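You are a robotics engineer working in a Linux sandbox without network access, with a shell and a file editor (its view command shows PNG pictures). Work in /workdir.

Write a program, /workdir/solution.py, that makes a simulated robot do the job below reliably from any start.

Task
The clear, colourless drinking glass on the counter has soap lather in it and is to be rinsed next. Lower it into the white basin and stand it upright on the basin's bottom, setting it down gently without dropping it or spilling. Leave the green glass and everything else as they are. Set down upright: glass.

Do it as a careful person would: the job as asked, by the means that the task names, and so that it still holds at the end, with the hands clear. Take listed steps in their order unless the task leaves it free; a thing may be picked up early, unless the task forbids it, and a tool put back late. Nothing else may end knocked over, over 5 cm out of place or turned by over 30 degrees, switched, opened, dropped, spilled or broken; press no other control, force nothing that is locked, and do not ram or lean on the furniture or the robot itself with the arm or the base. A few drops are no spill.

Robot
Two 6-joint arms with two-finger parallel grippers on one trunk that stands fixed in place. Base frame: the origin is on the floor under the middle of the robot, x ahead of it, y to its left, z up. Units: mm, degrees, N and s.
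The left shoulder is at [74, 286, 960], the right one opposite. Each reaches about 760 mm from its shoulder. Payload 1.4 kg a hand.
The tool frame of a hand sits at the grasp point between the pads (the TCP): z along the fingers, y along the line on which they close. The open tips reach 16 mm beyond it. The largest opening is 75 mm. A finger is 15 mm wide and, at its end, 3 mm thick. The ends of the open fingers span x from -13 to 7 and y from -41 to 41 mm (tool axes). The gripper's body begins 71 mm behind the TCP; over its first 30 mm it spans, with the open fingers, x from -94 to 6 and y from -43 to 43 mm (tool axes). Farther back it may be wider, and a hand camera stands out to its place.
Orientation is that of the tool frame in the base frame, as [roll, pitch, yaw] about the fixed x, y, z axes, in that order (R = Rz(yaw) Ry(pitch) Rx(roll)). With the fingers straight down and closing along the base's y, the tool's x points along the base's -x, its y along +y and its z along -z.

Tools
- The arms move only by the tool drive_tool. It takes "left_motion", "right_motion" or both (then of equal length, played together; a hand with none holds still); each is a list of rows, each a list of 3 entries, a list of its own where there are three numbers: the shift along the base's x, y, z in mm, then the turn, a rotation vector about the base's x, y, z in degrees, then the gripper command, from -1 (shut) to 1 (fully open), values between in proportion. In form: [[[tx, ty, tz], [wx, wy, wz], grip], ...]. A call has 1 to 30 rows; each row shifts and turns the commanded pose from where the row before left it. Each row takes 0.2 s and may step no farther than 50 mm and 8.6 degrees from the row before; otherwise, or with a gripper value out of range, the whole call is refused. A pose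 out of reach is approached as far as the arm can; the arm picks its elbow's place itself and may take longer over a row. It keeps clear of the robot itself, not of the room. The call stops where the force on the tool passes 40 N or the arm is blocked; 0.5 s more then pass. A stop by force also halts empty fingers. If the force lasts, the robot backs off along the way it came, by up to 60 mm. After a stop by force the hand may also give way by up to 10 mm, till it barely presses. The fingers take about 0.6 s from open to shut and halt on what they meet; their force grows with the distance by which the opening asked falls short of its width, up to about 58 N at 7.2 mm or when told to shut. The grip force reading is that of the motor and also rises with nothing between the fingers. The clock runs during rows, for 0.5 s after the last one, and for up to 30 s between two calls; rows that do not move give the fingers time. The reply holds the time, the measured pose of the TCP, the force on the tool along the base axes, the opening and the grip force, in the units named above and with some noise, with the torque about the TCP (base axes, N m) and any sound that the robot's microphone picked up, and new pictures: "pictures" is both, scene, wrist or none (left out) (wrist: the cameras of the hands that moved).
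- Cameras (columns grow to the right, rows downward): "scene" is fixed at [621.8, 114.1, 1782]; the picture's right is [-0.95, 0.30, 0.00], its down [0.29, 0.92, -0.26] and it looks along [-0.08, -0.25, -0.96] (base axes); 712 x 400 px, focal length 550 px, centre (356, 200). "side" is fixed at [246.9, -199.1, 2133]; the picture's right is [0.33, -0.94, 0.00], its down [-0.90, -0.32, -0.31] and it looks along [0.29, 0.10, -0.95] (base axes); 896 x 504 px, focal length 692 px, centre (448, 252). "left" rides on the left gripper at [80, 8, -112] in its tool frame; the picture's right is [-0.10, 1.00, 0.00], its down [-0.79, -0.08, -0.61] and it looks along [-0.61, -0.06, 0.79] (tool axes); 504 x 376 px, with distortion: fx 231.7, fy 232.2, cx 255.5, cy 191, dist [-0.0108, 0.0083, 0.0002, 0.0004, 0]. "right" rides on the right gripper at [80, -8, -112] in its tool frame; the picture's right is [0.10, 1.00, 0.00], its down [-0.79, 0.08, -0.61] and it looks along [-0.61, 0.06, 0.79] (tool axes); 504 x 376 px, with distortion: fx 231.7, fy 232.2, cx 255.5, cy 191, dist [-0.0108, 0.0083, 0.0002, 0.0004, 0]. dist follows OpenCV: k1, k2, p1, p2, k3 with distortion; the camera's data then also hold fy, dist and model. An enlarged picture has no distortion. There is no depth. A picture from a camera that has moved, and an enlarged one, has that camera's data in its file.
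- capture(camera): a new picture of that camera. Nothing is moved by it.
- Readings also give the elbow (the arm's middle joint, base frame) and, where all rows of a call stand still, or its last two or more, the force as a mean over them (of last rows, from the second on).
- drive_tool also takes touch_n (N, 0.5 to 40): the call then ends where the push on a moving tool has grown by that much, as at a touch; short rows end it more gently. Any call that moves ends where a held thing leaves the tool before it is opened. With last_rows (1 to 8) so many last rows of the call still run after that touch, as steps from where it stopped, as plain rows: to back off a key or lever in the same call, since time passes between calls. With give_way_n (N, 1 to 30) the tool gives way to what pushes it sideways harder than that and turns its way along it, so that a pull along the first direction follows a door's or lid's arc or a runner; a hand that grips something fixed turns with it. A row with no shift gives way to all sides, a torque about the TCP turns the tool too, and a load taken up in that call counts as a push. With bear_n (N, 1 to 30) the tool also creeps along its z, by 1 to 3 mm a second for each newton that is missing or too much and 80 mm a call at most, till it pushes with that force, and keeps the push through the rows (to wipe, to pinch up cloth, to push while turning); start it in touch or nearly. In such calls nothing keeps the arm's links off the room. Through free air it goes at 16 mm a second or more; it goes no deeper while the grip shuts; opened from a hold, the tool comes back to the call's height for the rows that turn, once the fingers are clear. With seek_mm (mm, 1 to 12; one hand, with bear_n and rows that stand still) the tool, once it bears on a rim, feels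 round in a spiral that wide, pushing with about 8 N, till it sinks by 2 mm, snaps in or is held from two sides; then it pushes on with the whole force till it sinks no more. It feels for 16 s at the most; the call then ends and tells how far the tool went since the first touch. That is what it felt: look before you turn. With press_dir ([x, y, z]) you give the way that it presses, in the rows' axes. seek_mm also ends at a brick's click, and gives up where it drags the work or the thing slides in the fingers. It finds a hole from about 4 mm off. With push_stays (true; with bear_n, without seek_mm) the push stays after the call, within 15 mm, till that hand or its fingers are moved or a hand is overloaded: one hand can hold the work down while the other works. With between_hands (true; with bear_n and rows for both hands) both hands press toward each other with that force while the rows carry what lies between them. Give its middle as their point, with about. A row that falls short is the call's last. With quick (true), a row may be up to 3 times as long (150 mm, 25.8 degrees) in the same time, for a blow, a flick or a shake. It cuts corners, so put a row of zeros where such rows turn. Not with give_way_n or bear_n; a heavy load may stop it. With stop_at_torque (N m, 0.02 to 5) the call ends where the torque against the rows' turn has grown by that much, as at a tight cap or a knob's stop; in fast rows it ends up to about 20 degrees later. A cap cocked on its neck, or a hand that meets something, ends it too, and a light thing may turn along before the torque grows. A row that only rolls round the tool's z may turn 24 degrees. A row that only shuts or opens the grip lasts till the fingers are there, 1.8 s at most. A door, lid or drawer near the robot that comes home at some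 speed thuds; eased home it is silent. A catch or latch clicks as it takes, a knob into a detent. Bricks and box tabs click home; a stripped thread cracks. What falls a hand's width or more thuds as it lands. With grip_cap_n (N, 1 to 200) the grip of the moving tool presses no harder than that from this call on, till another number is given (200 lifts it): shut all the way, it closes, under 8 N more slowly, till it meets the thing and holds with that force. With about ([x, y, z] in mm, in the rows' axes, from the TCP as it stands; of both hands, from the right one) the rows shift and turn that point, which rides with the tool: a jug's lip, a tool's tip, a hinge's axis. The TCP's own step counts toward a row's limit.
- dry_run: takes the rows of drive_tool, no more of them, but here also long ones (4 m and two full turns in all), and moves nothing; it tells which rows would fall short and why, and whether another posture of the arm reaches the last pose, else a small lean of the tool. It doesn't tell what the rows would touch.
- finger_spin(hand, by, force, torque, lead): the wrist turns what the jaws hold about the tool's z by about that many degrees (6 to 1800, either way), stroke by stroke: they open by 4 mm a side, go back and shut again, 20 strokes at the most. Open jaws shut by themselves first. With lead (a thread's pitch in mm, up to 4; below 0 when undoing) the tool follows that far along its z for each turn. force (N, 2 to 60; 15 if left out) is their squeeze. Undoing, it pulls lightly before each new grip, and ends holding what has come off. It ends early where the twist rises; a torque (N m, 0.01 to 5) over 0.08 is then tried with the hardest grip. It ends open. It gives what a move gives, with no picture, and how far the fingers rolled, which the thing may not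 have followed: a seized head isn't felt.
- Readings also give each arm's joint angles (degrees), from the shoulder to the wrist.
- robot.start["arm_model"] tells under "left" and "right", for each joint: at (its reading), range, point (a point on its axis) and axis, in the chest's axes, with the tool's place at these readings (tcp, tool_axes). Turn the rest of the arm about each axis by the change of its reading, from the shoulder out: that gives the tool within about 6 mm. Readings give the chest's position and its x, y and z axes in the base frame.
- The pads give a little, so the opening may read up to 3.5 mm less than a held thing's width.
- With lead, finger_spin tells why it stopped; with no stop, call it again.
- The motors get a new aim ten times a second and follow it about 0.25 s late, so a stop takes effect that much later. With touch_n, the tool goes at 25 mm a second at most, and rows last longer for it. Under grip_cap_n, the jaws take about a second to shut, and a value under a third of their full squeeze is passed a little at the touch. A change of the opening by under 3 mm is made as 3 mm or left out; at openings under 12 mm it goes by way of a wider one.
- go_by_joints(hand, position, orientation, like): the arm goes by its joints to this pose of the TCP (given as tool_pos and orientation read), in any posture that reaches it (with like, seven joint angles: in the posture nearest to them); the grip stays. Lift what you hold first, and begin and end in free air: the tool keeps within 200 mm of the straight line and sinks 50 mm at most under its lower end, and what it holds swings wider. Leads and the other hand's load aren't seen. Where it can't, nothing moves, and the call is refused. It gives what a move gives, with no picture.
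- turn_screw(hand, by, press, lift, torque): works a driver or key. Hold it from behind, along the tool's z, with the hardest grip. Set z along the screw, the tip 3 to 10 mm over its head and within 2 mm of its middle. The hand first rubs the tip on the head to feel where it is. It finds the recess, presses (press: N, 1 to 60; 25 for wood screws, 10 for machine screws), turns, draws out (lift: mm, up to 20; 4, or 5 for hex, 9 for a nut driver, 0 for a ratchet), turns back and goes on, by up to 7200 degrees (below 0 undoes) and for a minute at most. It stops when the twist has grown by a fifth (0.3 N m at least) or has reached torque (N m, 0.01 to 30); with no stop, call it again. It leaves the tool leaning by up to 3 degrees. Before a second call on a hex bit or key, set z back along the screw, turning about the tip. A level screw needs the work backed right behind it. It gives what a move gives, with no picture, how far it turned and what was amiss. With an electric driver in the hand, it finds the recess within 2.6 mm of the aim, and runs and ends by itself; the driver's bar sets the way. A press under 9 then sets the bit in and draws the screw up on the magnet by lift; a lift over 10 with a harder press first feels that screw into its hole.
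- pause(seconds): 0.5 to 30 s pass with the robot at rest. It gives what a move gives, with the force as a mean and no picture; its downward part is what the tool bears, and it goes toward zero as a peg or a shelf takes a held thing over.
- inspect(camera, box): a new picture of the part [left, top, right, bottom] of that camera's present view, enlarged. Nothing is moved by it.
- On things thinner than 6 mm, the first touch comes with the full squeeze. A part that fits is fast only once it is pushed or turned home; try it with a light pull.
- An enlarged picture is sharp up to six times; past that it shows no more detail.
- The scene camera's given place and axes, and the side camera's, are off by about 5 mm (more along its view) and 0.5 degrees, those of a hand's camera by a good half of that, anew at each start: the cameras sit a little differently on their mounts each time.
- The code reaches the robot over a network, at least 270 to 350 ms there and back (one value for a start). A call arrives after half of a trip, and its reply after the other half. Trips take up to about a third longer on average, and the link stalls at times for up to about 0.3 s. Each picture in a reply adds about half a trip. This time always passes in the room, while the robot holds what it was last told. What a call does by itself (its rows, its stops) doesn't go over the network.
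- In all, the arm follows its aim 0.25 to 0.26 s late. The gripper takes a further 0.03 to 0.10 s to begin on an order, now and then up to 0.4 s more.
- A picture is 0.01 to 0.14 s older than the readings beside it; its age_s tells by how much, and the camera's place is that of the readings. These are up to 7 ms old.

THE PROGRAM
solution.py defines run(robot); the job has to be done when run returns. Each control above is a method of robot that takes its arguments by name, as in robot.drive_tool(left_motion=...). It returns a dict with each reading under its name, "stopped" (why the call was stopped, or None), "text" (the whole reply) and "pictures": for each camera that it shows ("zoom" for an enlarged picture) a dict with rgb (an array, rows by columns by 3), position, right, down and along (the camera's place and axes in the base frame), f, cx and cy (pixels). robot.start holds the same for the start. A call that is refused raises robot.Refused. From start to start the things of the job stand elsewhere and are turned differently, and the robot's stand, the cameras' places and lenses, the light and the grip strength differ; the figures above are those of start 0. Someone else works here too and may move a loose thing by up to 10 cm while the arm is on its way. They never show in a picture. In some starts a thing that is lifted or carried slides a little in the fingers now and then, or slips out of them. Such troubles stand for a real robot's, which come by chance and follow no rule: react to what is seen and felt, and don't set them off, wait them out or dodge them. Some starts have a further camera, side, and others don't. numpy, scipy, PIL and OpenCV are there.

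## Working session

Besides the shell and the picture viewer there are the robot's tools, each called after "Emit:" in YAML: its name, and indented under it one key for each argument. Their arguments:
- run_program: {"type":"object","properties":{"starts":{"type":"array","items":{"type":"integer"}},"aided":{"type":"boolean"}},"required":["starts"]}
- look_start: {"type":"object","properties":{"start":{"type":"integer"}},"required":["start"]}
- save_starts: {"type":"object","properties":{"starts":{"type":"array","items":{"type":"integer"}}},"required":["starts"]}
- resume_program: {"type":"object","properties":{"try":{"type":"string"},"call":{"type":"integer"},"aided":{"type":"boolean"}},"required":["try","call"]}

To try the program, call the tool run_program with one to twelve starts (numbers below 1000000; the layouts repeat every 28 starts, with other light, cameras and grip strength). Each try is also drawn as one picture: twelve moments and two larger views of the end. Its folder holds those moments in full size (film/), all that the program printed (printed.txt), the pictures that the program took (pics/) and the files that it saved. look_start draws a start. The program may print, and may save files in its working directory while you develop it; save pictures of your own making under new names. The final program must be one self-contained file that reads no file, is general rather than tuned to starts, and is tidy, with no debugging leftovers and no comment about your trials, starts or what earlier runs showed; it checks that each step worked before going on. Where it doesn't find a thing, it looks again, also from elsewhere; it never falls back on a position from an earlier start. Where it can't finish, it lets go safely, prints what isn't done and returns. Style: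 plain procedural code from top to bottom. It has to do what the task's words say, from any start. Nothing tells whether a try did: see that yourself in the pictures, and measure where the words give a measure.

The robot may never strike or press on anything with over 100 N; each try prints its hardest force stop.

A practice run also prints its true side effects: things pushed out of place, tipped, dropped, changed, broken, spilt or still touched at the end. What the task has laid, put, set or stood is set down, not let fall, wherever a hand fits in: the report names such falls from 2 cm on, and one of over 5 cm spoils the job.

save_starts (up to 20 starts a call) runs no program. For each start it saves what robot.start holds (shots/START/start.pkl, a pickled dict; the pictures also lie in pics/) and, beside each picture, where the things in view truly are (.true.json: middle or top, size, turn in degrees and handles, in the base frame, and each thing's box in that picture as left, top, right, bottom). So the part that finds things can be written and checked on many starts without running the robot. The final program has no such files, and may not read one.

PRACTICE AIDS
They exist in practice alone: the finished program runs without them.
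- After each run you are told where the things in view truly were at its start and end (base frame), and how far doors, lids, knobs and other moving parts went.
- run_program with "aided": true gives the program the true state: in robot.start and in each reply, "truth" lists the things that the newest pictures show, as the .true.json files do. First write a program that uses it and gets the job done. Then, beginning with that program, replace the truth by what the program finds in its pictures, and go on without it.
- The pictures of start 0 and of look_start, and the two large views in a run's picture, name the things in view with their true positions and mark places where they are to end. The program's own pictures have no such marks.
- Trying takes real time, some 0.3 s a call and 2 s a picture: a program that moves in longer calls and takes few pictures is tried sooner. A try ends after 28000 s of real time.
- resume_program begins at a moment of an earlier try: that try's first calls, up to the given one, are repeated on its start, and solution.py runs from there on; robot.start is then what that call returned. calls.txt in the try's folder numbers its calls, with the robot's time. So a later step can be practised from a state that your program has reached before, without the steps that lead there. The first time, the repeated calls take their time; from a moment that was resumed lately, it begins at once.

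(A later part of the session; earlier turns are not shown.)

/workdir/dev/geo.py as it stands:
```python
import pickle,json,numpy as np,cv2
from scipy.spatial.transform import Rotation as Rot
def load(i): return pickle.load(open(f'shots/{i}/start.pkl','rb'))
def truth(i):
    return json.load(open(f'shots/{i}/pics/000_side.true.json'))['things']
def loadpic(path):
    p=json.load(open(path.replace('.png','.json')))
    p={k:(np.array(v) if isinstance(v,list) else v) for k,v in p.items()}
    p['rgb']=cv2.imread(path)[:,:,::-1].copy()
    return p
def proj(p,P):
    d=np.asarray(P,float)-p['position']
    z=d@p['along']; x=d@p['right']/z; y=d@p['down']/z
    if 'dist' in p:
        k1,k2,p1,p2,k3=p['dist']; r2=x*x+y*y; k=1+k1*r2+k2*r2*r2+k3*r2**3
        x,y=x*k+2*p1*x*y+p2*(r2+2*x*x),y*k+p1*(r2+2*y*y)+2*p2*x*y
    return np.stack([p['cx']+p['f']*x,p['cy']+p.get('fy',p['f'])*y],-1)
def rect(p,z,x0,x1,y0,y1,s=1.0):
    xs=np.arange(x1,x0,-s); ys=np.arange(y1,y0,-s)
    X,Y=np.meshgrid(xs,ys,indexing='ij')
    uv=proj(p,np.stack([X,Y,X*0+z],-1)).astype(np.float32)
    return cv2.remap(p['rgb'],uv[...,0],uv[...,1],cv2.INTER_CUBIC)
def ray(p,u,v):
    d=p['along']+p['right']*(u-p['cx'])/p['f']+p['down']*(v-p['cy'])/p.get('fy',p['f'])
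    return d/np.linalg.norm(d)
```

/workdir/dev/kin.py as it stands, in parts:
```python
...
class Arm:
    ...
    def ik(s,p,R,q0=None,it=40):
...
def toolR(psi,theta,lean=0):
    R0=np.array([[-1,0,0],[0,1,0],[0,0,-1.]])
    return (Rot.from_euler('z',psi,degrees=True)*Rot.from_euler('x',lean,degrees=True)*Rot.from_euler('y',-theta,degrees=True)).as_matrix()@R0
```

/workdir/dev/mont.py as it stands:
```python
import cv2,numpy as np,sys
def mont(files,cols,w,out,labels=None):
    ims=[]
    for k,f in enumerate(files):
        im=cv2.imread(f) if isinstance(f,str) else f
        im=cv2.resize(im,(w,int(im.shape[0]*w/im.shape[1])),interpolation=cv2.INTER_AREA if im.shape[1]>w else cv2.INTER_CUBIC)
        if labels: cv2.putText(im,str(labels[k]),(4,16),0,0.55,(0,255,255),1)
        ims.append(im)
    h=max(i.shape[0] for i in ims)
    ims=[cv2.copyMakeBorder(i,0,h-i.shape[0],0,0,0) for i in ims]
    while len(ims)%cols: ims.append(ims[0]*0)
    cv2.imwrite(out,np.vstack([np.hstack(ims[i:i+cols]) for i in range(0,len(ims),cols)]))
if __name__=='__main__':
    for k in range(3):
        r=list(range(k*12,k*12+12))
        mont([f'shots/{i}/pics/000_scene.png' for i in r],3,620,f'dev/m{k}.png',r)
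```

View /workdir/dev/m.png

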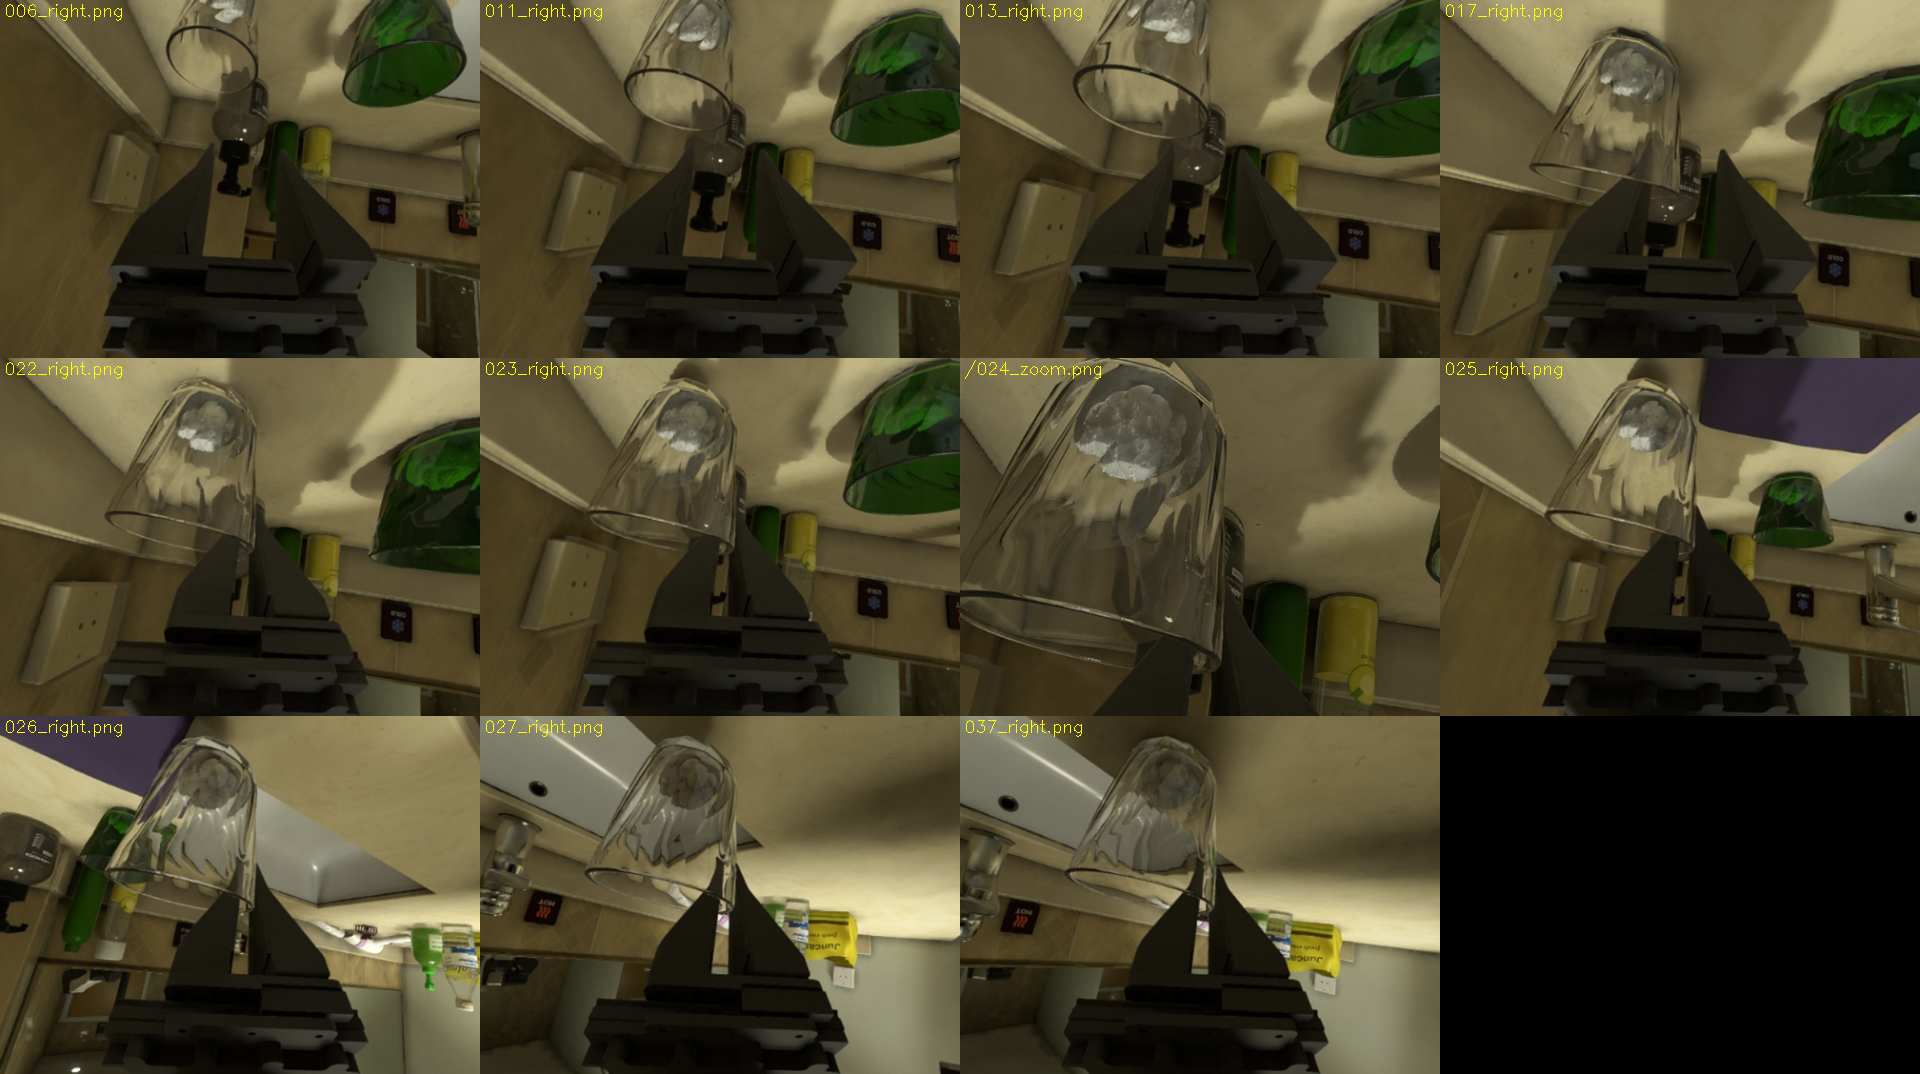

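```bash
cd /workdir; cat > dev/vis.py <<'E'
import cv2
import numpy as np
from scipy import ndimage, optimize
from scipy.spatial.transform import Rotation

COUNTER_Z = 820.0
RIM_RADIUS = 38.7
RIM_HEIGHT = 83.0
BASIN_HALF = np.array([139.0, 233.0])
SLAB = 14.0
UP = np.array([0.0, 0.0, 1.0])


def turn(vector):
    return Rotation.from_rotvec(vector, degrees=True).as_matrix()


def project(pic, points):
    """Pixel coordinates of points in the base frame; far outside for points behind the camera."""
    offset = np.asarray(points, float) - pic["position"]
    depth = offset @ pic["along"]
    x = offset @ pic["right"] / np.maximum(depth, 1.0)
    y = offset @ pic["down"] / np.maximum(depth, 1.0)
    if pic.get("dist") is not None:
        k1, k2, p1, p2, k3 = pic["dist"]
        r2 = np.minimum(x * x + y * y, 4.0)
        gain = 1 + k1 * r2 + k2 * r2 ** 2 + k3 * r2 ** 3
        x, y = (x * gain + 2 * p1 * x * y + p2 * (r2 + 2 * x * x),
                y * gain + 2 * p2 * x * y + p1 * (r2 + 2 * y * y))
    pixels = np.stack([pic["cx"] + pic["f"] * x, pic["cy"] + pic.get("fy", pic["f"]) * y], -1) - 0.5
    return np.where(depth[..., None] > 1.0, pixels, -1e4)


def sample(image, pixels):
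    """Interpolated values of a one-channel image, NaN outside it."""
    return ndimage.map_coordinates(image, [pixels[..., 1], pixels[..., 0]], order=1, cval=np.nan)


def log_colour(pic, blur):
    return np.log(cv2.GaussianBlur(pic["rgb"].astype(np.float32), (0, 0), blur) + 8.0)


def circle(centre, axis, radius, count):
    first = np.cross([0.0, 1.0, 0.0], axis)
    first /= np.linalg.norm(first)
    angles = np.linspace(0, 2 * np.pi, count, endpoint=False)[:, None]
    return np.asarray(centre)[..., None, :] + radius * (np.cos(angles) * first + np.sin(angles) * np.cross(axis, first))


def outline(pic, centre, axis, radius, count):
    """Pixels along a circle in space, with the unit normals of its image."""
    pixels = project(pic, circle(centre, axis, radius, count))
    tangent = np.roll(pixels, -1, -2) - np.roll(pixels, 1, -2)
    tangent /= np.linalg.norm(tangent, axis=-1, keepdims=True) + 1e-9
    return pixels, tangent[..., ::-1] * [1, -1]


def pixels_per_mm(pic, point):
    return pic["f"] / max((np.asarray(point) - pic["position"]) @ pic["along"], 50.0)


def line_maps(pic, scale):
    """For each of 12 directions, how much every pixel looks like a dark line as thin as the rim (0 to 1)."""
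    grey = log_colour(pic, max(0.5, 0.45 * scale)).mean(-1)
    gap = max(1.6, 2.2 * scale)
    size = grey.shape[::-1]
    maps = []
    for angle in np.arange(12) * np.pi / 12:
        c, s = np.cos(angle), np.sin(angle)
        def shifted(image, dx, dy):
            return cv2.warpAffine(image, np.float32([[1, 0, dx], [0, 1, dy]]), size, borderMode=cv2.BORDER_REPLICATE)
        along = (grey + shifted(grey, -s * gap * .6, c * gap * .6) + shifted(grey, s * gap * .6, -c * gap * .6)) / 3
        one, other = shifted(along, c * gap, s * gap) - along, shifted(along, -c * gap, -s * gap) - along
        depth = np.minimum(np.minimum(one, other) * 2, (one + other) / 2)
        maps.append(np.tanh(np.maximum(depth, 0) / 0.12))
    return np.stack(maps)


def ring_support(maps, pixels, normals):
    """Line strength at each pixel of an outline, in the outline's direction; 0 outside the picture."""
    which = np.rint(np.arctan2(normals[..., 1], normals[..., 0]) * 12 / np.pi).astype(int) % 12
    col, row = np.rint(pixels[..., 0]).astype(int), np.rint(pixels[..., 1]).astype(int)
    inside = (col >= 0) & (col < maps.shape[2]) & (row >= 0) & (row < maps.shape[1])
    return maps[which, np.where(inside, row, 0), np.where(inside, col, 0)] * inside


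def ring_seeds(pic, maps, middle, reach, radius, count, spacing, axis=UP):
    """The best places for a level ring within reach of middle, at its height."""
    steps = np.arange(-reach, reach + 0.1, spacing)
    grid = middle + np.stack(np.meshgrid(steps, steps, [0.0], indexing="ij"), -1)[:, :, 0]
    slack = max(1, round(0.6 * spacing * pixels_per_mm(pic, middle)))
    wide = np.stack([cv2.dilate(m, cv2.getStructuringElement(cv2.MORPH_ELLIPSE, (2 * slack + 1,) * 2)) for m in maps])
    score = np.array([ring_support(wide, *outline(pic, line, axis, radius, 40)).mean(-1) for line in grid])
    score -= 0.7 * ndimage.uniform_filter(score, int(30 / spacing))
    peaks = np.argwhere(score == ndimage.maximum_filter(score, int(12 / spacing) | 1))
    peaks = peaks[np.argsort(-score[tuple(peaks.T)])[:count]]
    return [(grid[i, j], score[i, j]) for i, j in peaks]
E
cat > dev/t.py <<'E'
import sys,time; sys.path.insert(0,'dev')
from geo import load,truth
from vis import *
np.set_printoptions(precision=2,suppress=True,linewidth=200)
for i in range(40):
    s=load(i); g=np.array([t for t in truth(i) if t['name']=='glass' and t['size'][2]>80][0]['centre'])
    out=[]
    for c in ('scene','side'):
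        p=s['pictures'][c]; t0=time.time()
        mid=np.array([600,-150,COUNTER_Z+RIM_HEIGHT])
        maps=line_maps(p,pixels_per_mm(p,mid))
        sd=ring_seeds(p,maps,mid,400,RIM_RADIUS,8,2.5)
        d=[np.linalg.norm((a-g)[:2]) for a,b in sd]; k=int(np.argmin(d))
        out.append(f'{c} z{p["position"][2]:.0f} rank {k} d {d[k]:.0f} s {sd[k][1]:.2f} other {max(b for j,(a,b) in enumerate(sd) if j!=k):.2f}')
    print(i,' | '.join(out),f'{time.time()-t0:.1f}s')
E
python3 dev/t.py
```

```text
0 scene z1782 rank 0 d 4 s 0.76 other 0.51 | side z2133 rank 0 d 5 s 0.75 other 0.57 1.1s
1 scene z1818 rank 0 d 5 s 0.78 other 0.65 | side z2157 rank 0 d 2 s 0.74 other 0.66 1.1s
2 scene z1810 rank 0 d 6 s 0.70 other 0.66 | side z1436 rank 0 d 16 s 0.66 other 0.52 1.1s
3 scene z1296 rank 0 d 13 s 0.54 other 0.50 | side z1811 rank 0 d 2 s 0.76 other 0.59 1.1s
4 scene z1770 rank 0 d 4 s 0.72 other 0.64 | side z2106 rank 0 d 5 s 0.73 other 0.49 1.1s
5 scene z1770 rank 0 d 10 s 0.77 other 0.63 | side z2098 rank 0 d 8 s 0.75 other 0.59 1.1s
6 scene z1328 rank 0 d 20 s 0.56 other 0.52 | side z1810 rank 0 d 4 s 0.78 other 0.51 1.1s
7 scene z2132 rank 0 d 13 s 0.73 other 0.61 | side z1798 rank 0 d 2 s 0.72 other 0.57 1.2s
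8 scene z1286 rank 1 d 21 s 0.40 other 0.45 | side z2076 rank 0 d 12 s 0.76 other 0.54 0.7s
9 scene z2090 rank 0 d 4 s 0.73 other 0.53 | side z1759 rank 0 d 9 s 0.78 other 0.51 0.8s
10 scene z1287 rank 0 d 1 s 0.45 other 0.44 | side z1799 rank 0 d 11 s 0.81 other 0.50 0.9s
11 scene z1287 rank 0 d 11 s 0.56 other 0.54 | side z2116 rank 0 d 3 s 0.74 other 0.57 0.7s
12 scene z1274 rank 0 d 12 s 0.52 other 0.48 | side z1805 rank 0 d 4 s 0.75 other 0.54 0.9s
13 scene z1292 rank 0 d 22 s 0.52 other 0.46 | side z1751 rank 0 d 5 s 0.77 other 0.49 1.1s
14 scene z1730 rank 0 d 0 s 0.75 other 0.71 | side z2091 rank 0 d 8 s 0.79 other 0.58 1.2s
15 scene z1324 rank 1 d 25 s 0.51 other 0.52 | side z1805 rank 0 d 6 s 0.80 other 0.54 1.2s
16 scene z1313 rank 1 d 18 s 0.55 other 0.59 | side z1765 rank 0 d 2 s 0.81 other 0.49 1.5s
17 scene z1738 rank 0 d 4 s 0.75 other 0.55 | side z1738 rank 0 d 6 s 0.76 other 0.56 0.9s
18 scene z1334 rank 0 d 19 s 0.50 other 0.37 | side z1827 rank 0 d 8 s 0.77 other 0.49 1.2s
19 scene z1840 rank 0 d 10 s 0.75 other 0.52 | side z1492 rank 0 d 5 s 0.65 other 0.40 1.2s
20 scene z1328 rank 1 d 4 s 0.52 other 0.60 | side z1748 rank 0 d 4 s 0.81 other 0.48 1.1s
21 scene z1776 rank 0 d 6 s 0.67 other 0.64 | side z2113 rank 0 d 2 s 0.74 other 0.64 0.7s
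22 scene z2088 rank 0 d 7 s 0.69 other 0.53 | side z1785 rank 0 d 4 s 0.74 other 0.61 1.2s
23 scene z1331 rank 0 d 5 s 0.54 other 0.40 | side z2111 rank 0 d 2 s 0.74 other 0.61 1.0s
24 scene z1334 rank 0 d 8 s 0.62 other 0.45 | side z1835 rank 0 d 4 s 0.72 other 0.67 1.2s
25 scene z1315 rank 0 d 10 s 0.51 other 0.43 | side z1800 rank 0 d 2 s 0.77 other 0.46 1.2s
26 scene z1779 rank 0 d 4 s 0.79 other 0.64 | side z2109 rank 0 d 5 s 0.77 other 0.61 1.2s
27 scene z1827 rank 0 d 9 s 0.73 other 0.59 | side z1577 rank 0 d 4 s 0.80 other 0.44 0.7s
28 scene z1419 rank 0 d 12 s 0.47 other 0.40 | side z1812 rank 0 d 2 s 0.77 other 0.62 0.8s
29 scene z1301 rank 1 d 16 s 0.57 other 0.59 | side z1781 rank 0 d 4 s 0.78 other 0.46 1.1s
30 scene z1814 rank 0 d 6 s 0.77 other 0.70 | side z1546 rank 0 d 8 s 0.67 other 0.38 1.2s
31 scene z1254 rank 0 d 5 s 0.53 other 0.41 | side z1815 rank 0 d 4 s 0.76 other 0.68 1.2s
32 scene z1736 rank 0 d 17 s 0.67 other 0.58 | side z2066 rank 0 d 4 s 0.77 other 0.53 1.1s
33 scene z1771 rank 0 d 18 s 0.76 other 0.53 | side z2100 rank 0 d 14 s 0.76 other 0.52 1.1s
34 scene z1435 rank 1 d 24 s 0.49 other 0.52 | side z1776 rank 0 d 10 s 0.79 other 0.44 1.1s
35 scene z1826 rank 0 d 8 s 0.77 other 0.48 | side z1405 rank 0 d 8 s 0.59 other 0.47 1.2s
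36 scene z1324 rank 0 d 7 s 0.52 other 0.49 | side z1817 rank 0 d 1 s 0.80 other 0.48 1.2s
37 scene z1760 rank 0 d 3 s 0.72 other 0.57 | side z2092 rank 0 d 6 s 0.77 other 0.55 1.2s
38 scene z1306 rank 0 d 4 s 0.47 other 0.44 | side z1747 rank 0 d 5 s 0.81 other 0.44 1.2s
39 scene z1303 rank 0 d 26 s 0.51 other 0.48 | side z1789 rank 0 d 6 s 0.81 other 0.48 1.2s
```

```bash
cd /workdir; cat >> dev/vis.py <<'E'


def fit_ring(pic, centre, axis, radius, slack, height_sd, tilt_sd):
    """Fit a ring to the dark line near its outline: centre, axis and the share of it that lies on the line.

    height_sd (mm) and tilt_sd (degrees) say how far it may leave the given height and axis."""
    scale = pixels_per_mm(pic, centre)
    grey = log_colour(pic, max(0.5, 0.35 * scale)).mean(-1)
    unit = max(0.8, 0.6 * scale)
    gap = round(max(1.6, 2.2 * scale) / unit * 2)
    across = np.linalg.svd(axis[None])[2][1:]

    def ring(x):
        return centre + x[:3], turn(x[3:] @ across) @ axis

    x = np.zeros(5)
    for width in (slack * scale / unit, 4, 3, 2, 2):
        pixels, normals = outline(pic, *ring(x), radius, 120)
        steps = np.arange(-round(2 * width) - gap, round(2 * width) + gap + 1) * unit / 2
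        profile = sample(grey, pixels[:, None] + steps[:, None] * normals[:, None])
        profile = ndimage.uniform_filter1d(np.nan_to_num(profile), 3, axis=0, mode="wrap")
        middle, steps = profile[:, gap:-gap], steps[gap:-gap]
        one, other = profile[:, :-2 * gap] - middle, profile[:, 2 * gap:] - middle
        depth = np.minimum(np.minimum(one, other) * 2, (one + other) / 2)
        best = np.argmax(depth * (1 - 0.5 * (steps / steps[-1]) ** 2), 1)
        weight = np.tanh(np.maximum(depth[np.arange(len(best)), best], 0) / 0.08)
        found = pixels + steps[best, None] * normals

        def misfit(x):
            miss = ((project(pic, circle(*ring(x), radius, 120)) - found) * normals).sum(1) / unit
            return np.r_[weight * miss, x[2] / height_sd, x[3:] / tilt_sd]

        x = optimize.least_squares(misfit, x, loss="cauchy", f_scale=max(0.7, width / 4), max_nfev=15).x
    miss = misfit(x)[:120] / np.maximum(weight, 1e-6)
    return *ring(x), float(np.mean(weight * (np.abs(miss) < 1.2)))


def green_share(pic, centre, axis):
    """The share of green pixels within a rim."""
    pixels = project(pic, np.concatenate([circle(centre, axis, r, 36) for r in (20, 27, 33)]))
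    colour = log_colour(pic, 1.0)
    green = sample(colour[..., 1] - np.maximum(colour[..., 0], colour[..., 2]), pixels)
    return float(np.mean(green > 0.18))


def basin_edges(pic, basin):
    """Points along the white basin's visible border and their inward directions; basin is x, y and yaw."""
    basin = np.asarray(basin, float)
    spots, inward = [], []
    for k in (0, 1):
        for sign in (-1, 1):
            for place in np.arange(-BASIN_HALF[1 - k] + 15, BASIN_HALF[1 - k] - 10, 12.0):
                spots.append(np.roll([sign * BASIN_HALF[k], place, 0.0][:2], k))
                inward.append(np.roll([-sign, 0.0], k))
    frame = turn(basin[..., 2:] * UP)[..., :2]
    inward = np.array(inward) @ np.swapaxes(frame, -1, -2)
    points = np.array(spots) @ np.swapaxes(frame, -1, -2) + (basin * [1, 1, 0] + COUNTER_Z * UP)[..., None, :]
    points[..., 2] -= SLAB * (((pic["position"] - points) * inward).sum(-1) > 0)
    return points, inward


def whiteness(pic):
    """High on white and grey, low on the beige counter, NaN where it is too dark to tell."""
    colour = log_colour(pic, 0.8)
    white = colour[..., 2] - (colour[..., 0] + colour[..., 1]) / 2
    return np.where(colour.mean(-1) > np.log(30), white, np.nan)


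def fit_basin(pic, guess, free):
    white = whiteness(pic)

    def contrast(basins, margin):
        points, inward = basin_edges(pic, basins)
        step = sample(white, project(pic, points + margin * inward)) - sample(white, project(pic, points - margin * inward))
        return np.nan_to_num(np.tanh(step / 0.15)).sum(-1)
    return contrast
E
cat > dev/t.py <<'E'
import sys,time,glob; sys.path.insert(0,'dev')
from geo import load,truth,loadpic
from vis import *
from mont import mont
np.set_printoptions(precision=2,suppress=True,linewidth=200)
g=np.array([690,-335,903.])
ims=[]
for f in ['001_zoom','004_zoom','006_right','011_right','013_right','017_right']:
    p=loadpic(('runs/003_start3' if 'zoom' in f else 'runs/006_start3')+f'/pics/{f}.png')
    t0=time.time()
    maps=line_maps(p,pixels_per_mm(p,g))
    res=[]
    for dz in (-12,0,12):
      for c,s in ring_seeds(p,maps,g+[0,0,dz],50,RIM_RADIUS,2,2.5):
        res.append(fit_ring(p,c,UP,RIM_RADIUS,4,10 if 'right' in f else 3,5 if 'right' in f else .3))
    res.sort(key=lambda r:-r[2])
    c,a,s=res[0]
    print(f,c-g,np.degrees(a[:2]),[round(r[2],2) for r in res],green_share(p,c,a),time.time()-t0)
    im=p['rgb'][:,:,::-1].copy(); im=cv2.resize(im,None,fx=2,fy=2,interpolation=cv2.INTER_CUBIC)
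    uv=project(p,circle(c,a,RIM_RADIUS,40))*2+.5
    for u in uv: cv2.circle(im,tuple(np.rint(u).astype(int)),1,(0,0,255),-1)
    a0=np.maximum(uv.min(0)-50,0).astype(int);a1=(uv.max(0)+50).astype(int)
    ims.append(im[a0[1]:a1[1],a0[0]:a1[0]])
for i,c in [(3,'scene'),(28,'scene'),(0,'side')]:
    w=whiteness(load(i)['pictures'][c]); ims.append(cv2.applyColorMap(np.clip((np.nan_to_num(w,nan=-1)+.6)*300,0,255).astype(np.uint8),cv2.COLORMAP_TURBO))
mont(ims,3,450,'dev/m.png')
E
python3 dev/t.py
```

```text
001_zoom [11.71  3.36  2.19] [ 0.09 -0.04] [0.82, 0.82, 0.81, 0.35, 0.33, 0.17] 0.0 0.9780519008636475
004_zoom [-1.27 -0.05 -4.58] [-0.02  0.01] [1.0, 1.0, 1.0, 0.22, 0.22, 0.19] 0.0 1.0961527824401855
006_right [-4.98 -0.09  1.95] [-1.4   0.18] [0.81, 0.81, 0.8, 0.58, 0.4, 0.3] 0.0 0.7747747898101807
011_right [-6.89 -3.38  2.73] [ 1.26 -0.4 ] [0.73, 0.72, 0.63, 0.55, 0.43, 0.27] 0.0 0.9718115329742432
013_right [-5.8  -4.89  2.41] [-1.   0.2] [0.67, 0.65, 0.51, 0.51, 0.44, 0.24] 0.0 0.8786718845367432
017_right [ 68.92  29.11 -17.65] [-2.99  0.32] [0.42, 0.38, 0.34, 0.34, 0.3, 0.24] 0.0 0.9139504432678223
```

View /workdir/dev/m.png

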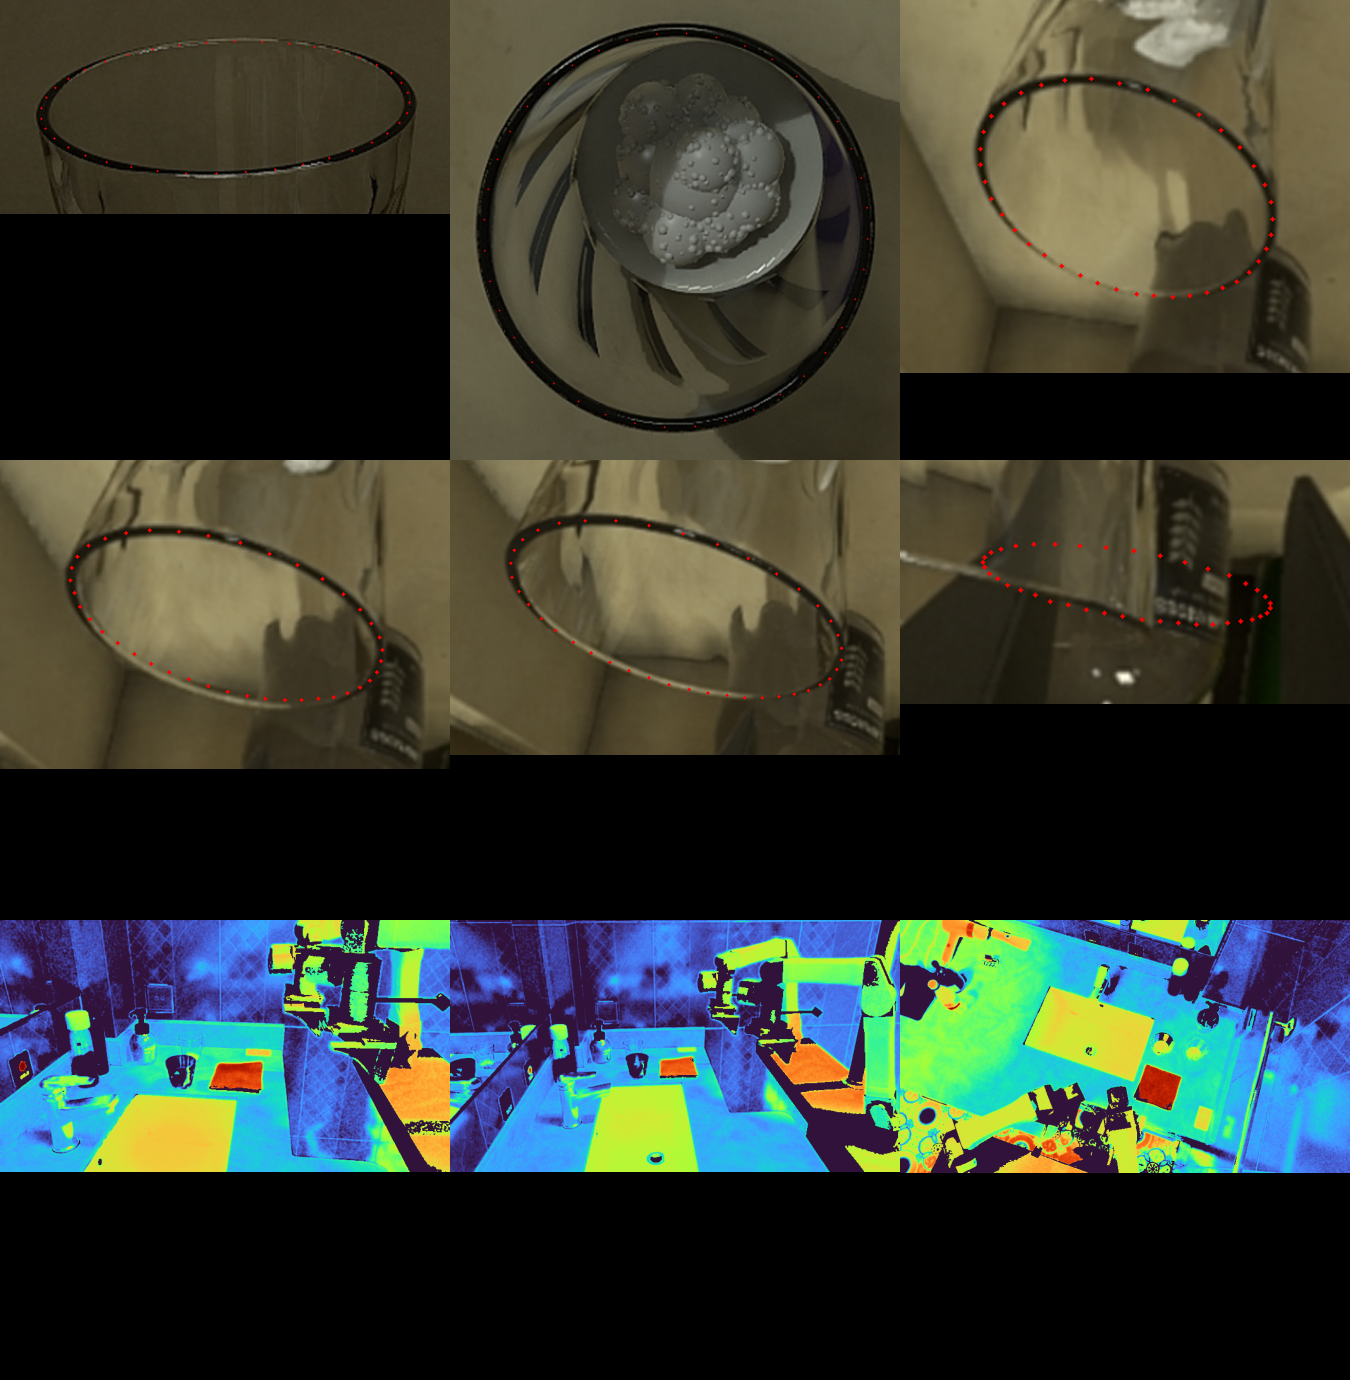

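Emit:
save_starts:
  starts: [43,46,56,57,58,59,60,61,62,63,64,65,66,67,68,69,70,71,74,83]

```text
shots/43: start.pkl, pics/000_scene.true.json, pics/000_right.true.json, pics/000_left.true.json, pics/000_side.true.json
shots/46: start.pkl, pics/000_scene.true.json, pics/000_right.true.json, pics/000_left.true.json, pics/000_side.true.json
shots/56: start.pkl, pics/000_scene.true.json, pics/000_right.true.json, pics/000_left.true.json, pics/000_side.true.json
shots/57: start.pkl, pics/000_scene.true.json, pics/000_right.true.json, pics/000_left.true.json, pics/000_side.true.json
shots/58: start.pkl, pics/000_scene.true.json, pics/000_right.true.json, pics/000_left.true.json, pics/000_side.true.json
shots/59: start.pkl, pics/000_scene.true.json, pics/000_right.true.json, pics/000_left.true.json, pics/000_side.true.json
shots/60: start.pkl, pics/000_scene.true.json, pics/000_right.true.json, pics/000_left.true.json, pics/000_side.true.json
shots/61: start.pkl, pics/000_scene.true.json, pics/000_right.true.json, pics/000_left.true.json, pics/000_side.true.json
shots/62: start.pkl, pics/000_scene.true.json, pics/000_right.true.json, pics/000_left.true.json, pics/000_side.true.json
shots/63: start.pkl, pics/000_scene.true.json, pics/000_right.true.json, pics/000_left.true.json, pics/000_side.true.json
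shots/64: start.pkl, pics/000_scene.true.json, pics/000_right.true.json, pics/000_left.true.json, pics/000_side.true.json
shots/65: start.pkl, pics/000_scene.true.json, pics/000_right.true.json, pics/000_left.true.json, pics/000_side.true.json
shots/66: start.pkl, pics/000_scene.true.json, pics/000_right.true.json, pics/000_left.true.json, pics/000_side.true.json
shots/67: start.pkl, pics/000_scene.true.json, pics/000_right.true.json, pics/000_left.true.json, pics/000_side.true.json
shots/68: start.pkl, pics/000_scene.true.json, pics/000_right.true.json, pics/000_left.true.json, pics/000_side.true.json
shots/69: start.pkl, pics/000_scene.true.json, pics/000_right.true.json, pics/000_left.true.json, pics/000_side.true.json
shots/70: start.pkl, pics/000_scene.true.json, pics/000_right.true.json, pics/000_left.true.json, pics/000_side.true.json
shots/71: start.pkl, pics/000_scene.true.json, pics/000_right.true.json, pics/000_left.true.json, pics/000_side.true.json
shots/74: start.pkl, pics/000_scene.true.json, pics/000_right.true.json, pics/000_left.true.json, pics/000_side.true.json
shots/83: start.pkl, pics/000_scene.true.json, pics/000_right.true.json, pics/000_left.true.json, pics/000_side.true.json
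```

```bash
cd /workdir; python3 - <<'E'
s=open('dev/vis.py').read()
s=s[:s.index('def fit_basin')]
s+='''def basin_contrast(pic, white, basins, margin):
    """How much of the border of each basin is white inside and beige outside (1 for all of it)."""
    points, inward = basin_edges(pic, basins)
    step = sample(white, project(pic, points + margin * inward)) - sample(white, project(pic, points - margin * inward))
    return np.nan_to_num(np.tanh(step / 0.12)).mean(-1)


def fit_basin(pic):
    """The basin's x, y and yaw in the picture of a fixed camera, and the contrast along its border."""
    white = whiteness(pic)
    grid = np.stack(np.meshgrid(np.arange(400, 901, 12.0), np.arange(-400, 501, 12.0), [-8.0, 0.0, 8.0]), -1).reshape(-1, 3)
    basin = grid[np.argmax(basin_contrast(pic, white, grid, 14.0))]
    for step, margin in ((4.0, 8.0), (2.0, 4.0), (1.0, 2.5)):
        near = basin + np.stack(np.meshgrid(*[np.arange(-4, 5) * step] * 3), -1).reshape(-1, 3) * [1, 1, 0.3]
        contrast = basin_contrast(pic, white, near, margin)
        basin = near[np.argmax(contrast)]
    return basin, float(basin_contrast(pic, white, basin, 6.0))
'''
open('dev/vis.py','w').write(s)
E
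cat > dev/t.py <<'E'
import sys,time,os; sys.path.insert(0,'dev')
from geo import load,truth
from vis import *
np.set_printoptions(precision=1,suppress=True,linewidth=200)
R=[]
for i in sorted(map(int,os.listdir('shots'))):
    s=load(i); b=np.array([t for t in truth(i) if t['name']=='basin'][0]['centre'])
    for c in ('scene','side'):
        if c not in s['pictures']: print(i,'no side'); continue
        p=s['pictures'][c]; t0=time.time()
        e,sc=fit_basin(p)
        d=b-p['position']+[0,0,100]; el=np.degrees(np.arcsin(-d[2]/np.linalg.norm(d)))
        R.append([i,c=='side',el,e[0]-b[0],e[1]-b[1],e[2],sc*100,time.time()-t0])
R=np.array(R)
for m in (R[:,2]>55,R[:,2]<=55): print(m.sum(),'mean',R[m].mean(0),'sd',R[m].std(0),'min',R[m].min(0),'max',R[m].max(0),sep='\n')
print(R[(np.abs(R[:,3:5]).max(1)>15)|(np.abs(R[:,5])>1.5)])
E
python3 dev/t.py
```

```text
84
mean
[33.5  0.7 70.6 -0.6 -0.3  0.  82.7  0.7]
sd
[23.3  0.5  8.2  5.5  5.1  0.3 12.5  0.1]
min
[  0.    0.   55.4 -15.  -12.   -0.9  48.1   0.4]
max
[83.   1.  88.6 14.  11.   1.2 95.7  1. ]
36
mean
[35.3  0.1 40.2 -3.7 -7.6  0.  54.1  0.6]
sd
[22.9  0.3  4.3 22.  58.7  0.4 11.8  0.1]
min
[   2.     0.    34.  -130.  -343.    -1.5   26.1    0.4]
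max
[83.   1.  54.  12.  70.   0.6 81.7  0.8]
[[   8.     0.    37.2    0.   -21.     0.    59.8    0.7]
 [  13.     0.    38.5    2.   -16.     0.3   57.     0.5]
 [  20.     0.    42.4 -130.  -343.    -0.3   43.4    0.7]
 [  27.     1.    41.3   -5.    70.     0.2   26.1    0.7]
 [  61.     0.    37.1   -7.   -22.    -0.3   64.5    0.7]
 [  66.     0.    39.8   -6.    19.     0.6   51.4    0.7]]
```

```bash
cd /workdir; python3 - <<'E'
s=open('dev/vis.py').read()
a=s.index('def whiteness'); b=s.index('def basin_contrast')
s=s[:a]+'''def whiteness(pic):
    """High on white and grey, low on the beige counter and on purple, NaN where it is too dark to tell."""
    colour = log_colour(pic, 0.8)
    red, green, blue = np.moveaxis(colour, -1, 0)
    white = blue - (red + green) / 2 - 4 * np.maximum((red + blue) / 2 - green - 0.08, 0)
    return np.where(colour.mean(-1) > np.log(30), white, np.nan)


'''+s[b:]
s=s.replace('''    step = sample(white, project(pic, points + margin * inward)) - sample(white, project(pic, points - margin * inward))
    return np.nan_to_num(np.tanh(step / 0.12)).mean(-1)''','''    outside, inside, deep = (sample(white, project(pic, points + k * inward)) for k in (-margin, margin, 60.0))
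    return np.nan_to_num(np.tanh((np.fmin(inside, deep + 0.05) + 0 * inside - outside) / 0.12)).mean(-1)''')
open('dev/vis.py','w').write(s)
E
python3 dev/t.py | tail -22; cat > dev/t2.py <<'E'
import sys; sys.path.insert(0,'dev')
from geo import *
from mont import mont
ims=[]
for i,c in [(27,'side'),(7,'scene'),(9,'scene'),(0,'side')]:
    p=load(i)['pictures'][c]; im=np.clip(p['rgb'][:,:,::-1]*1.6,0,255).astype(np.uint8).copy()
    for y,z,col in [(-400,1400,(0,0,255)),(-400,1500,(0,255,0)),(-400,1300,(255,0,0))]:
        for x in range(200,800,50):
            u=proj(p,[x,y-(50 if i==27 else 0),z]); cv2.circle(im,tuple(np.rint(u).astype(int)),2,col,-1)
    ims.append(im)
mont(ims,2,700,'dev/m.png')
E
python3 dev/t2.py
```

```text
[33.5  0.7 70.6 -0.6 -0.3  0.  82.7  1. ]
sd
[23.3  0.5  8.2  5.5  5.1  0.3 12.5  0.1]
min
[  0.    0.   55.4 -15.  -12.   -0.9  48.1   0.7]
max
[83.   1.  88.6 14.  11.   1.2 95.6  1.2]
36
mean
[35.3  0.1 40.2 -4.1 -8.1 -0.  52.9  0.9]
sd
[22.9  0.3  4.3 24.9 61.9  0.4 13.2  0.1]
min
[   2.     0.    34.  -148.  -363.    -1.5   25.4    0.7]
max
[83.   1.  54.  12.  70.   0.6 81.7  1.1]
[[   8.     0.    37.2    0.   -21.     0.    59.8    1. ]
 [  13.     0.    38.5    2.   -16.     0.3   57.     0.8]
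 [  27.     1.    41.3   -5.    70.     0.2   25.4    1.1]
 [  31.     0.    39.6 -148.  -363.    -0.3   32.8    0.9]
 [  61.     0.    37.1   -7.   -22.    -0.3   64.5    0.9]
 [  66.     0.    39.8   -6.    19.     0.6   51.4    0.9]]
```

View /workdir/dev/m.png

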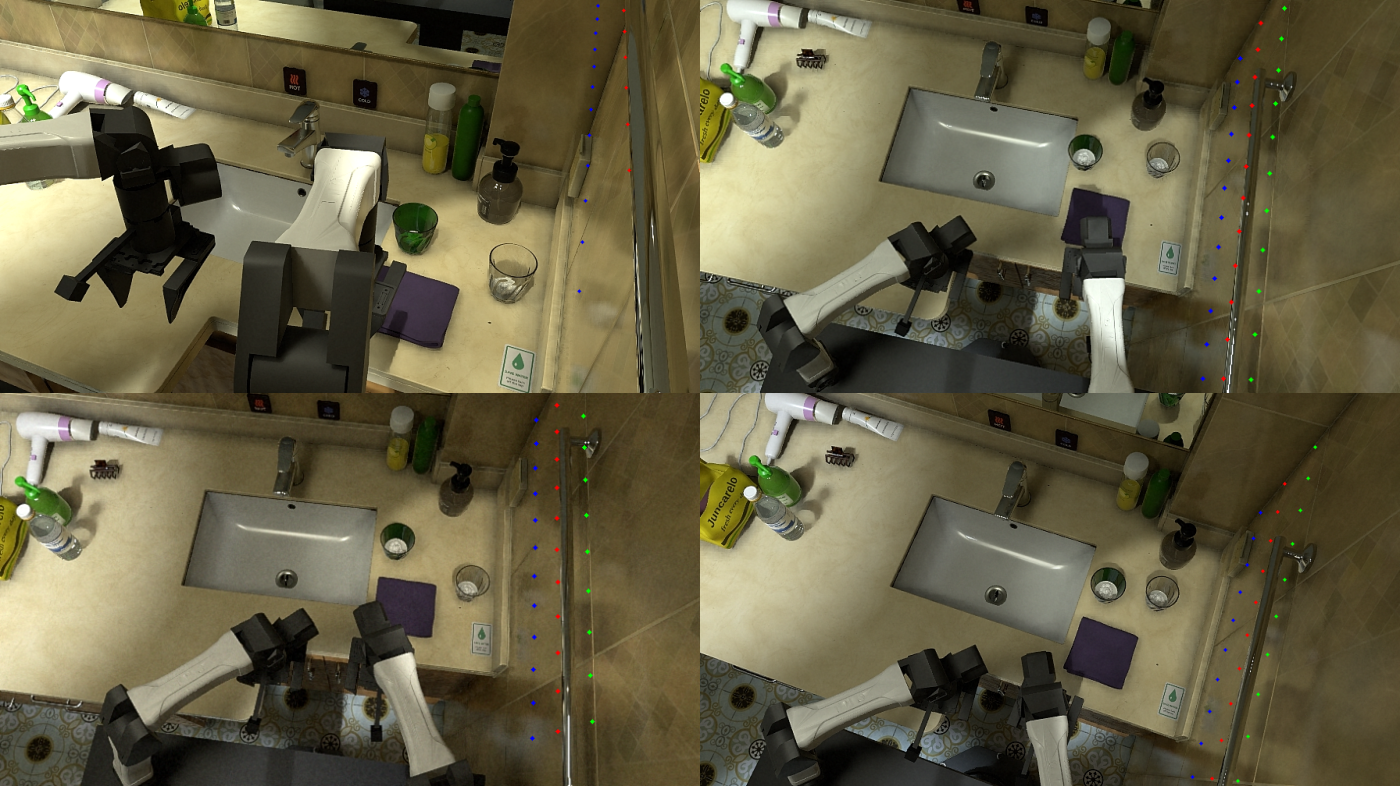

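```bash
cd /workdir; cat > dev/t2.py <<'E'
import sys,time,os; sys.path.insert(0,'dev')
from geo import load,truth
from vis import *
np.set_printoptions(precision=2,suppress=True,linewidth=200)
R=[]
for i in sorted(map(int,os.listdir('shots'))):
    s=load(i); b=np.array([t for t in truth(i) if t['name']=='basin'][0]['centre'])
    for c in ('scene','side'):
        p=s['pictures'][c]; w=whiteness(p); pts,inw=basin_edges(p,[b[0],b[1],0]); L=log_colour(p,.8).mean(-1)
        f=lambda im,k:sample(im,project(p,pts+k*inw))
        R.append([np.nanmedian(f(w,25)),np.nanmedian(f(w,-25)),np.nanmedian(sample(w,project(p,circle([b[0]-30,b[1]-450,820],UP,50,30)))),np.exp(np.nanpercentile(f(L,25),10)),np.isfinite(f(L,25)).mean()])
R=np.array(R); print(np.nanpercentile(R,[0,5,50,95,100],axis=0))
E
python3 dev/t2.py
```

```text
[[ -0.2   -0.47  -0.41  13.88   0.52]
 [ -0.18  -0.45  -0.39  48.12   0.53]
 [ -0.13  -0.39  -0.33  62.25   1.  ]
 [ -0.07  -0.32  -0.27  97.38   1.  ]
 [ -0.04  -0.3   -0.24 109.86   1.  ]]
```

```bash
cd /workdir; sed -i 's/return np.where(colour.mean(-1) > np.log(30), white, np.nan)/return np.where(colour.mean(-1) > np.log(30), np.clip(white, -0.36, 0.0), np.nan)/' dev/vis.py; python3 dev/t.py | tail -22
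```

```text
[33.5  0.7 70.6 -0.5 -0.5 -0.  80.6  0.7]
sd
[23.3  0.5  8.2  5.5  5.1  0.3 12.3  0.1]
min
[  0.    0.   55.4 -16.  -12.   -0.9  44.1   0.5]
max
[83.   1.  88.6 14.  11.   0.6 95.8  1.2]
36
mean
[35.3  0.1 40.2  0.1  2.1 -0.  52.6  0.7]
sd
[22.9  0.3  4.3  5.2 15.4  0.4 12.5  0.1]
min
[  2.    0.   34.  -11.  -21.   -1.2  26.2   0.5]
max
[83.   1.  54.  12.  71.   0.6 80.8  1. ]
[[  5.    0.   61.6 -16.   -2.    0.   91.9   0.7]
 [  8.    0.   37.2   0.  -21.   -0.3  58.6   0.6]
 [ 13.    0.   38.5   2.  -16.    0.3  55.8   0.6]
 [ 27.    1.   41.3  -5.   71.   -0.4  26.2   0.7]
 [ 61.    0.   37.1  -7.  -20.   -0.3  61.8   0.8]
 [ 66.    0.   39.8  -6.   18.    0.3  51.4   0.7]]
```

```bash
cd /workdir; cat > dev/t2.py <<'E'
import sys; sys.path.insert(0,'dev')
from geo import *
from kin import *
np.set_printoptions(precision=1,suppress=True,linewidth=200)
A=Arm(load(0),'left')
for B in [(667,103),(667,53),(717,103)]:
  print(B)
  for th in (35,40,45,50,55,60):
    best=[]
    for side in (-1,1):
      for psi in range(-90,-19,5):
        for dx in (-15,0,15):
          for dy in (45,60,75):
            if np.hypot(dx+39,dy)<68: continue
            R=toolR(psi,th,-5*side); y=toolR(psi,th)[:,1]
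            p=np.array([B[0]+dx,B[1]+dy,682+84-11.])+side*34*y
            cam=p+R@[86,8,-120]
            cl=min(cam[0]-(B[0]-139)-18, B[1]+233-cam[1]-18-15)
            if cl<15: continue
            q,e=A.ik(p,R,[5,80,50,20,55,-40])
            if e>1: continue
            best.append((min(cl,(q[2]-15)*1.5),side,psi,dx,dy,round(cl),round(q[2]),cam.round(),q))
    best.sort(key=lambda b:-b[0])
    for b in best[:2]: print('  ',th,*b[1:])
E
python3 dev/t2.py
```

```text
(667, 103)
   35 -1 -55 15 60 31 39 [577. 260. 804.] [ 11.9  75.6  38.5  36.   70.2 -39.3]
   35 -1 -55 15 45 31 35 [577. 245. 804.] [ 13.4  77.2  35.5  37.1  70.9 -37.9]
   40 -1 -60 15 45 39 46 [585. 257. 792.] [ 11.7  73.   45.5  29.4  64.2 -42.6]
   40 -1 -65 15 45 38 41 [595. 265. 792.] [ 10.9  75.1  40.9  34.5  61.2 -48.2]
   45 -1 -60 15 45 39 54 [585. 260. 780.] [ 10.6  69.8  54.4  20.1  60.2 -41.7]
   45 -1 -65 15 45 35 50 [595. 268. 780.] [  9.7  71.7  49.9  25.6  56.9 -47.3]
   50 -1 -60 15 45 39 61 [585. 262. 767.] [  9.5  67.8  61.2  11.3  56.3 -40.3]
   50 1 -35 15 45 35 44 [586. 268. 766.] [  5.7  76.5  44.4  14.1  65.  -16.4]
   55 -1 -60 15 45 40 67 [586. 263. 754.] [  8.5  66.8  66.7   2.7  52.4 -38.5]
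   55 1 -35 15 45 36 55 [585. 267. 753.] [  5.2  73.1  54.9   1.8  63.3 -14.4]
   60 -1 -60 15 45 40 71 [587. 263. 741.] [  7.5  66.5  71.1  -6.1  48.6 -36.1]
   60 1 -35 15 45 37 62 [585. 266. 740.] [  4.7  71.4  62.4  -9.4  61.7 -12.2]
(667, 53)
   35 -1 -65 0 60 27 37 [581. 226. 804.] [ 15.9  76.3  36.9  39.   67.3 -45. ]
   35 -1 -60 0 60 25 40 [571. 218. 804.] [ 16.6  74.8  40.1  35.3  70.  -39.6]
   40 -1 -60 15 45 39 36 [585. 207. 792.] [ 16.6  77.9  35.8  32.3  66.9 -38.1]
   40 -1 -60 15 60 31 40 [585. 222. 792.] [ 15.1  76.   39.6  31.   66.  -39.4]
   45 -1 -60 15 45 39 48 [585. 210. 780.] [ 15.6  73.1  48.1  20.9  63.2 -37.1]
   45 -1 -65 15 45 35 44 [595. 218. 780.] [ 14.8  74.9  43.8  25.9  59.7 -42.4]
   50 -1 -60 15 45 39 57 [585. 212. 767.] [ 14.6  70.3  56.5  11.1  59.6 -35.8]
   50 1 -35 15 45 35 39 [586. 218. 766.] [ 10.7  79.3  38.9  15.2  68.5 -12.6]
   55 -1 -60 15 45 40 63 [586. 213. 754.] [ 13.7  68.9  62.9   1.7  56.1 -34. ]
   55 1 -35 15 45 36 51 [585. 217. 753.] [ 10.3  75.1  51.2   2.1  67.2 -10.9]
   60 -1 -60 15 45 40 68 [587. 213. 741.] [ 12.8  68.3  68.   -7.5  52.7 -31.7]
   60 1 -35 15 45 37 59 [585. 216. 740.] [ 9.9 73.  59.4 -9.4 66.  -9.1]
(717, 103)
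   45 -1 -60 0 60 24 13 [620. 275. 780.] [  8.5  90.1  12.7  42.4  59.  -43.6]
   50 -1 -60 0 60 24 37 [620. 277. 767.] [  7.4  79.7  36.5  25.2  55.  -42.3]
   50 -1 -50 15 45 21 30 [617. 243. 767.] [ 10.4  83.3  30.3  22.1  63.6 -30.9]
   55 -1 -55 15 45 30 38 [626. 254. 754.] [  8.7  80.7  38.2  14.6  56.1 -34. ]
   55 -1 -55 15 60 30 40 [626. 269. 754.] [  7.2  79.9  39.7  14.6  55.  -35.2]
   60 -1 -60 15 45 40 40 [637. 263. 741.] [  6.8  81.1  40.1  10.7  48.2 -36.7]
   60 -1 -55 15 45 31 47 [627. 254. 741.] [  7.8  78.1  47.1   3.5  52.7 -31.7]
```

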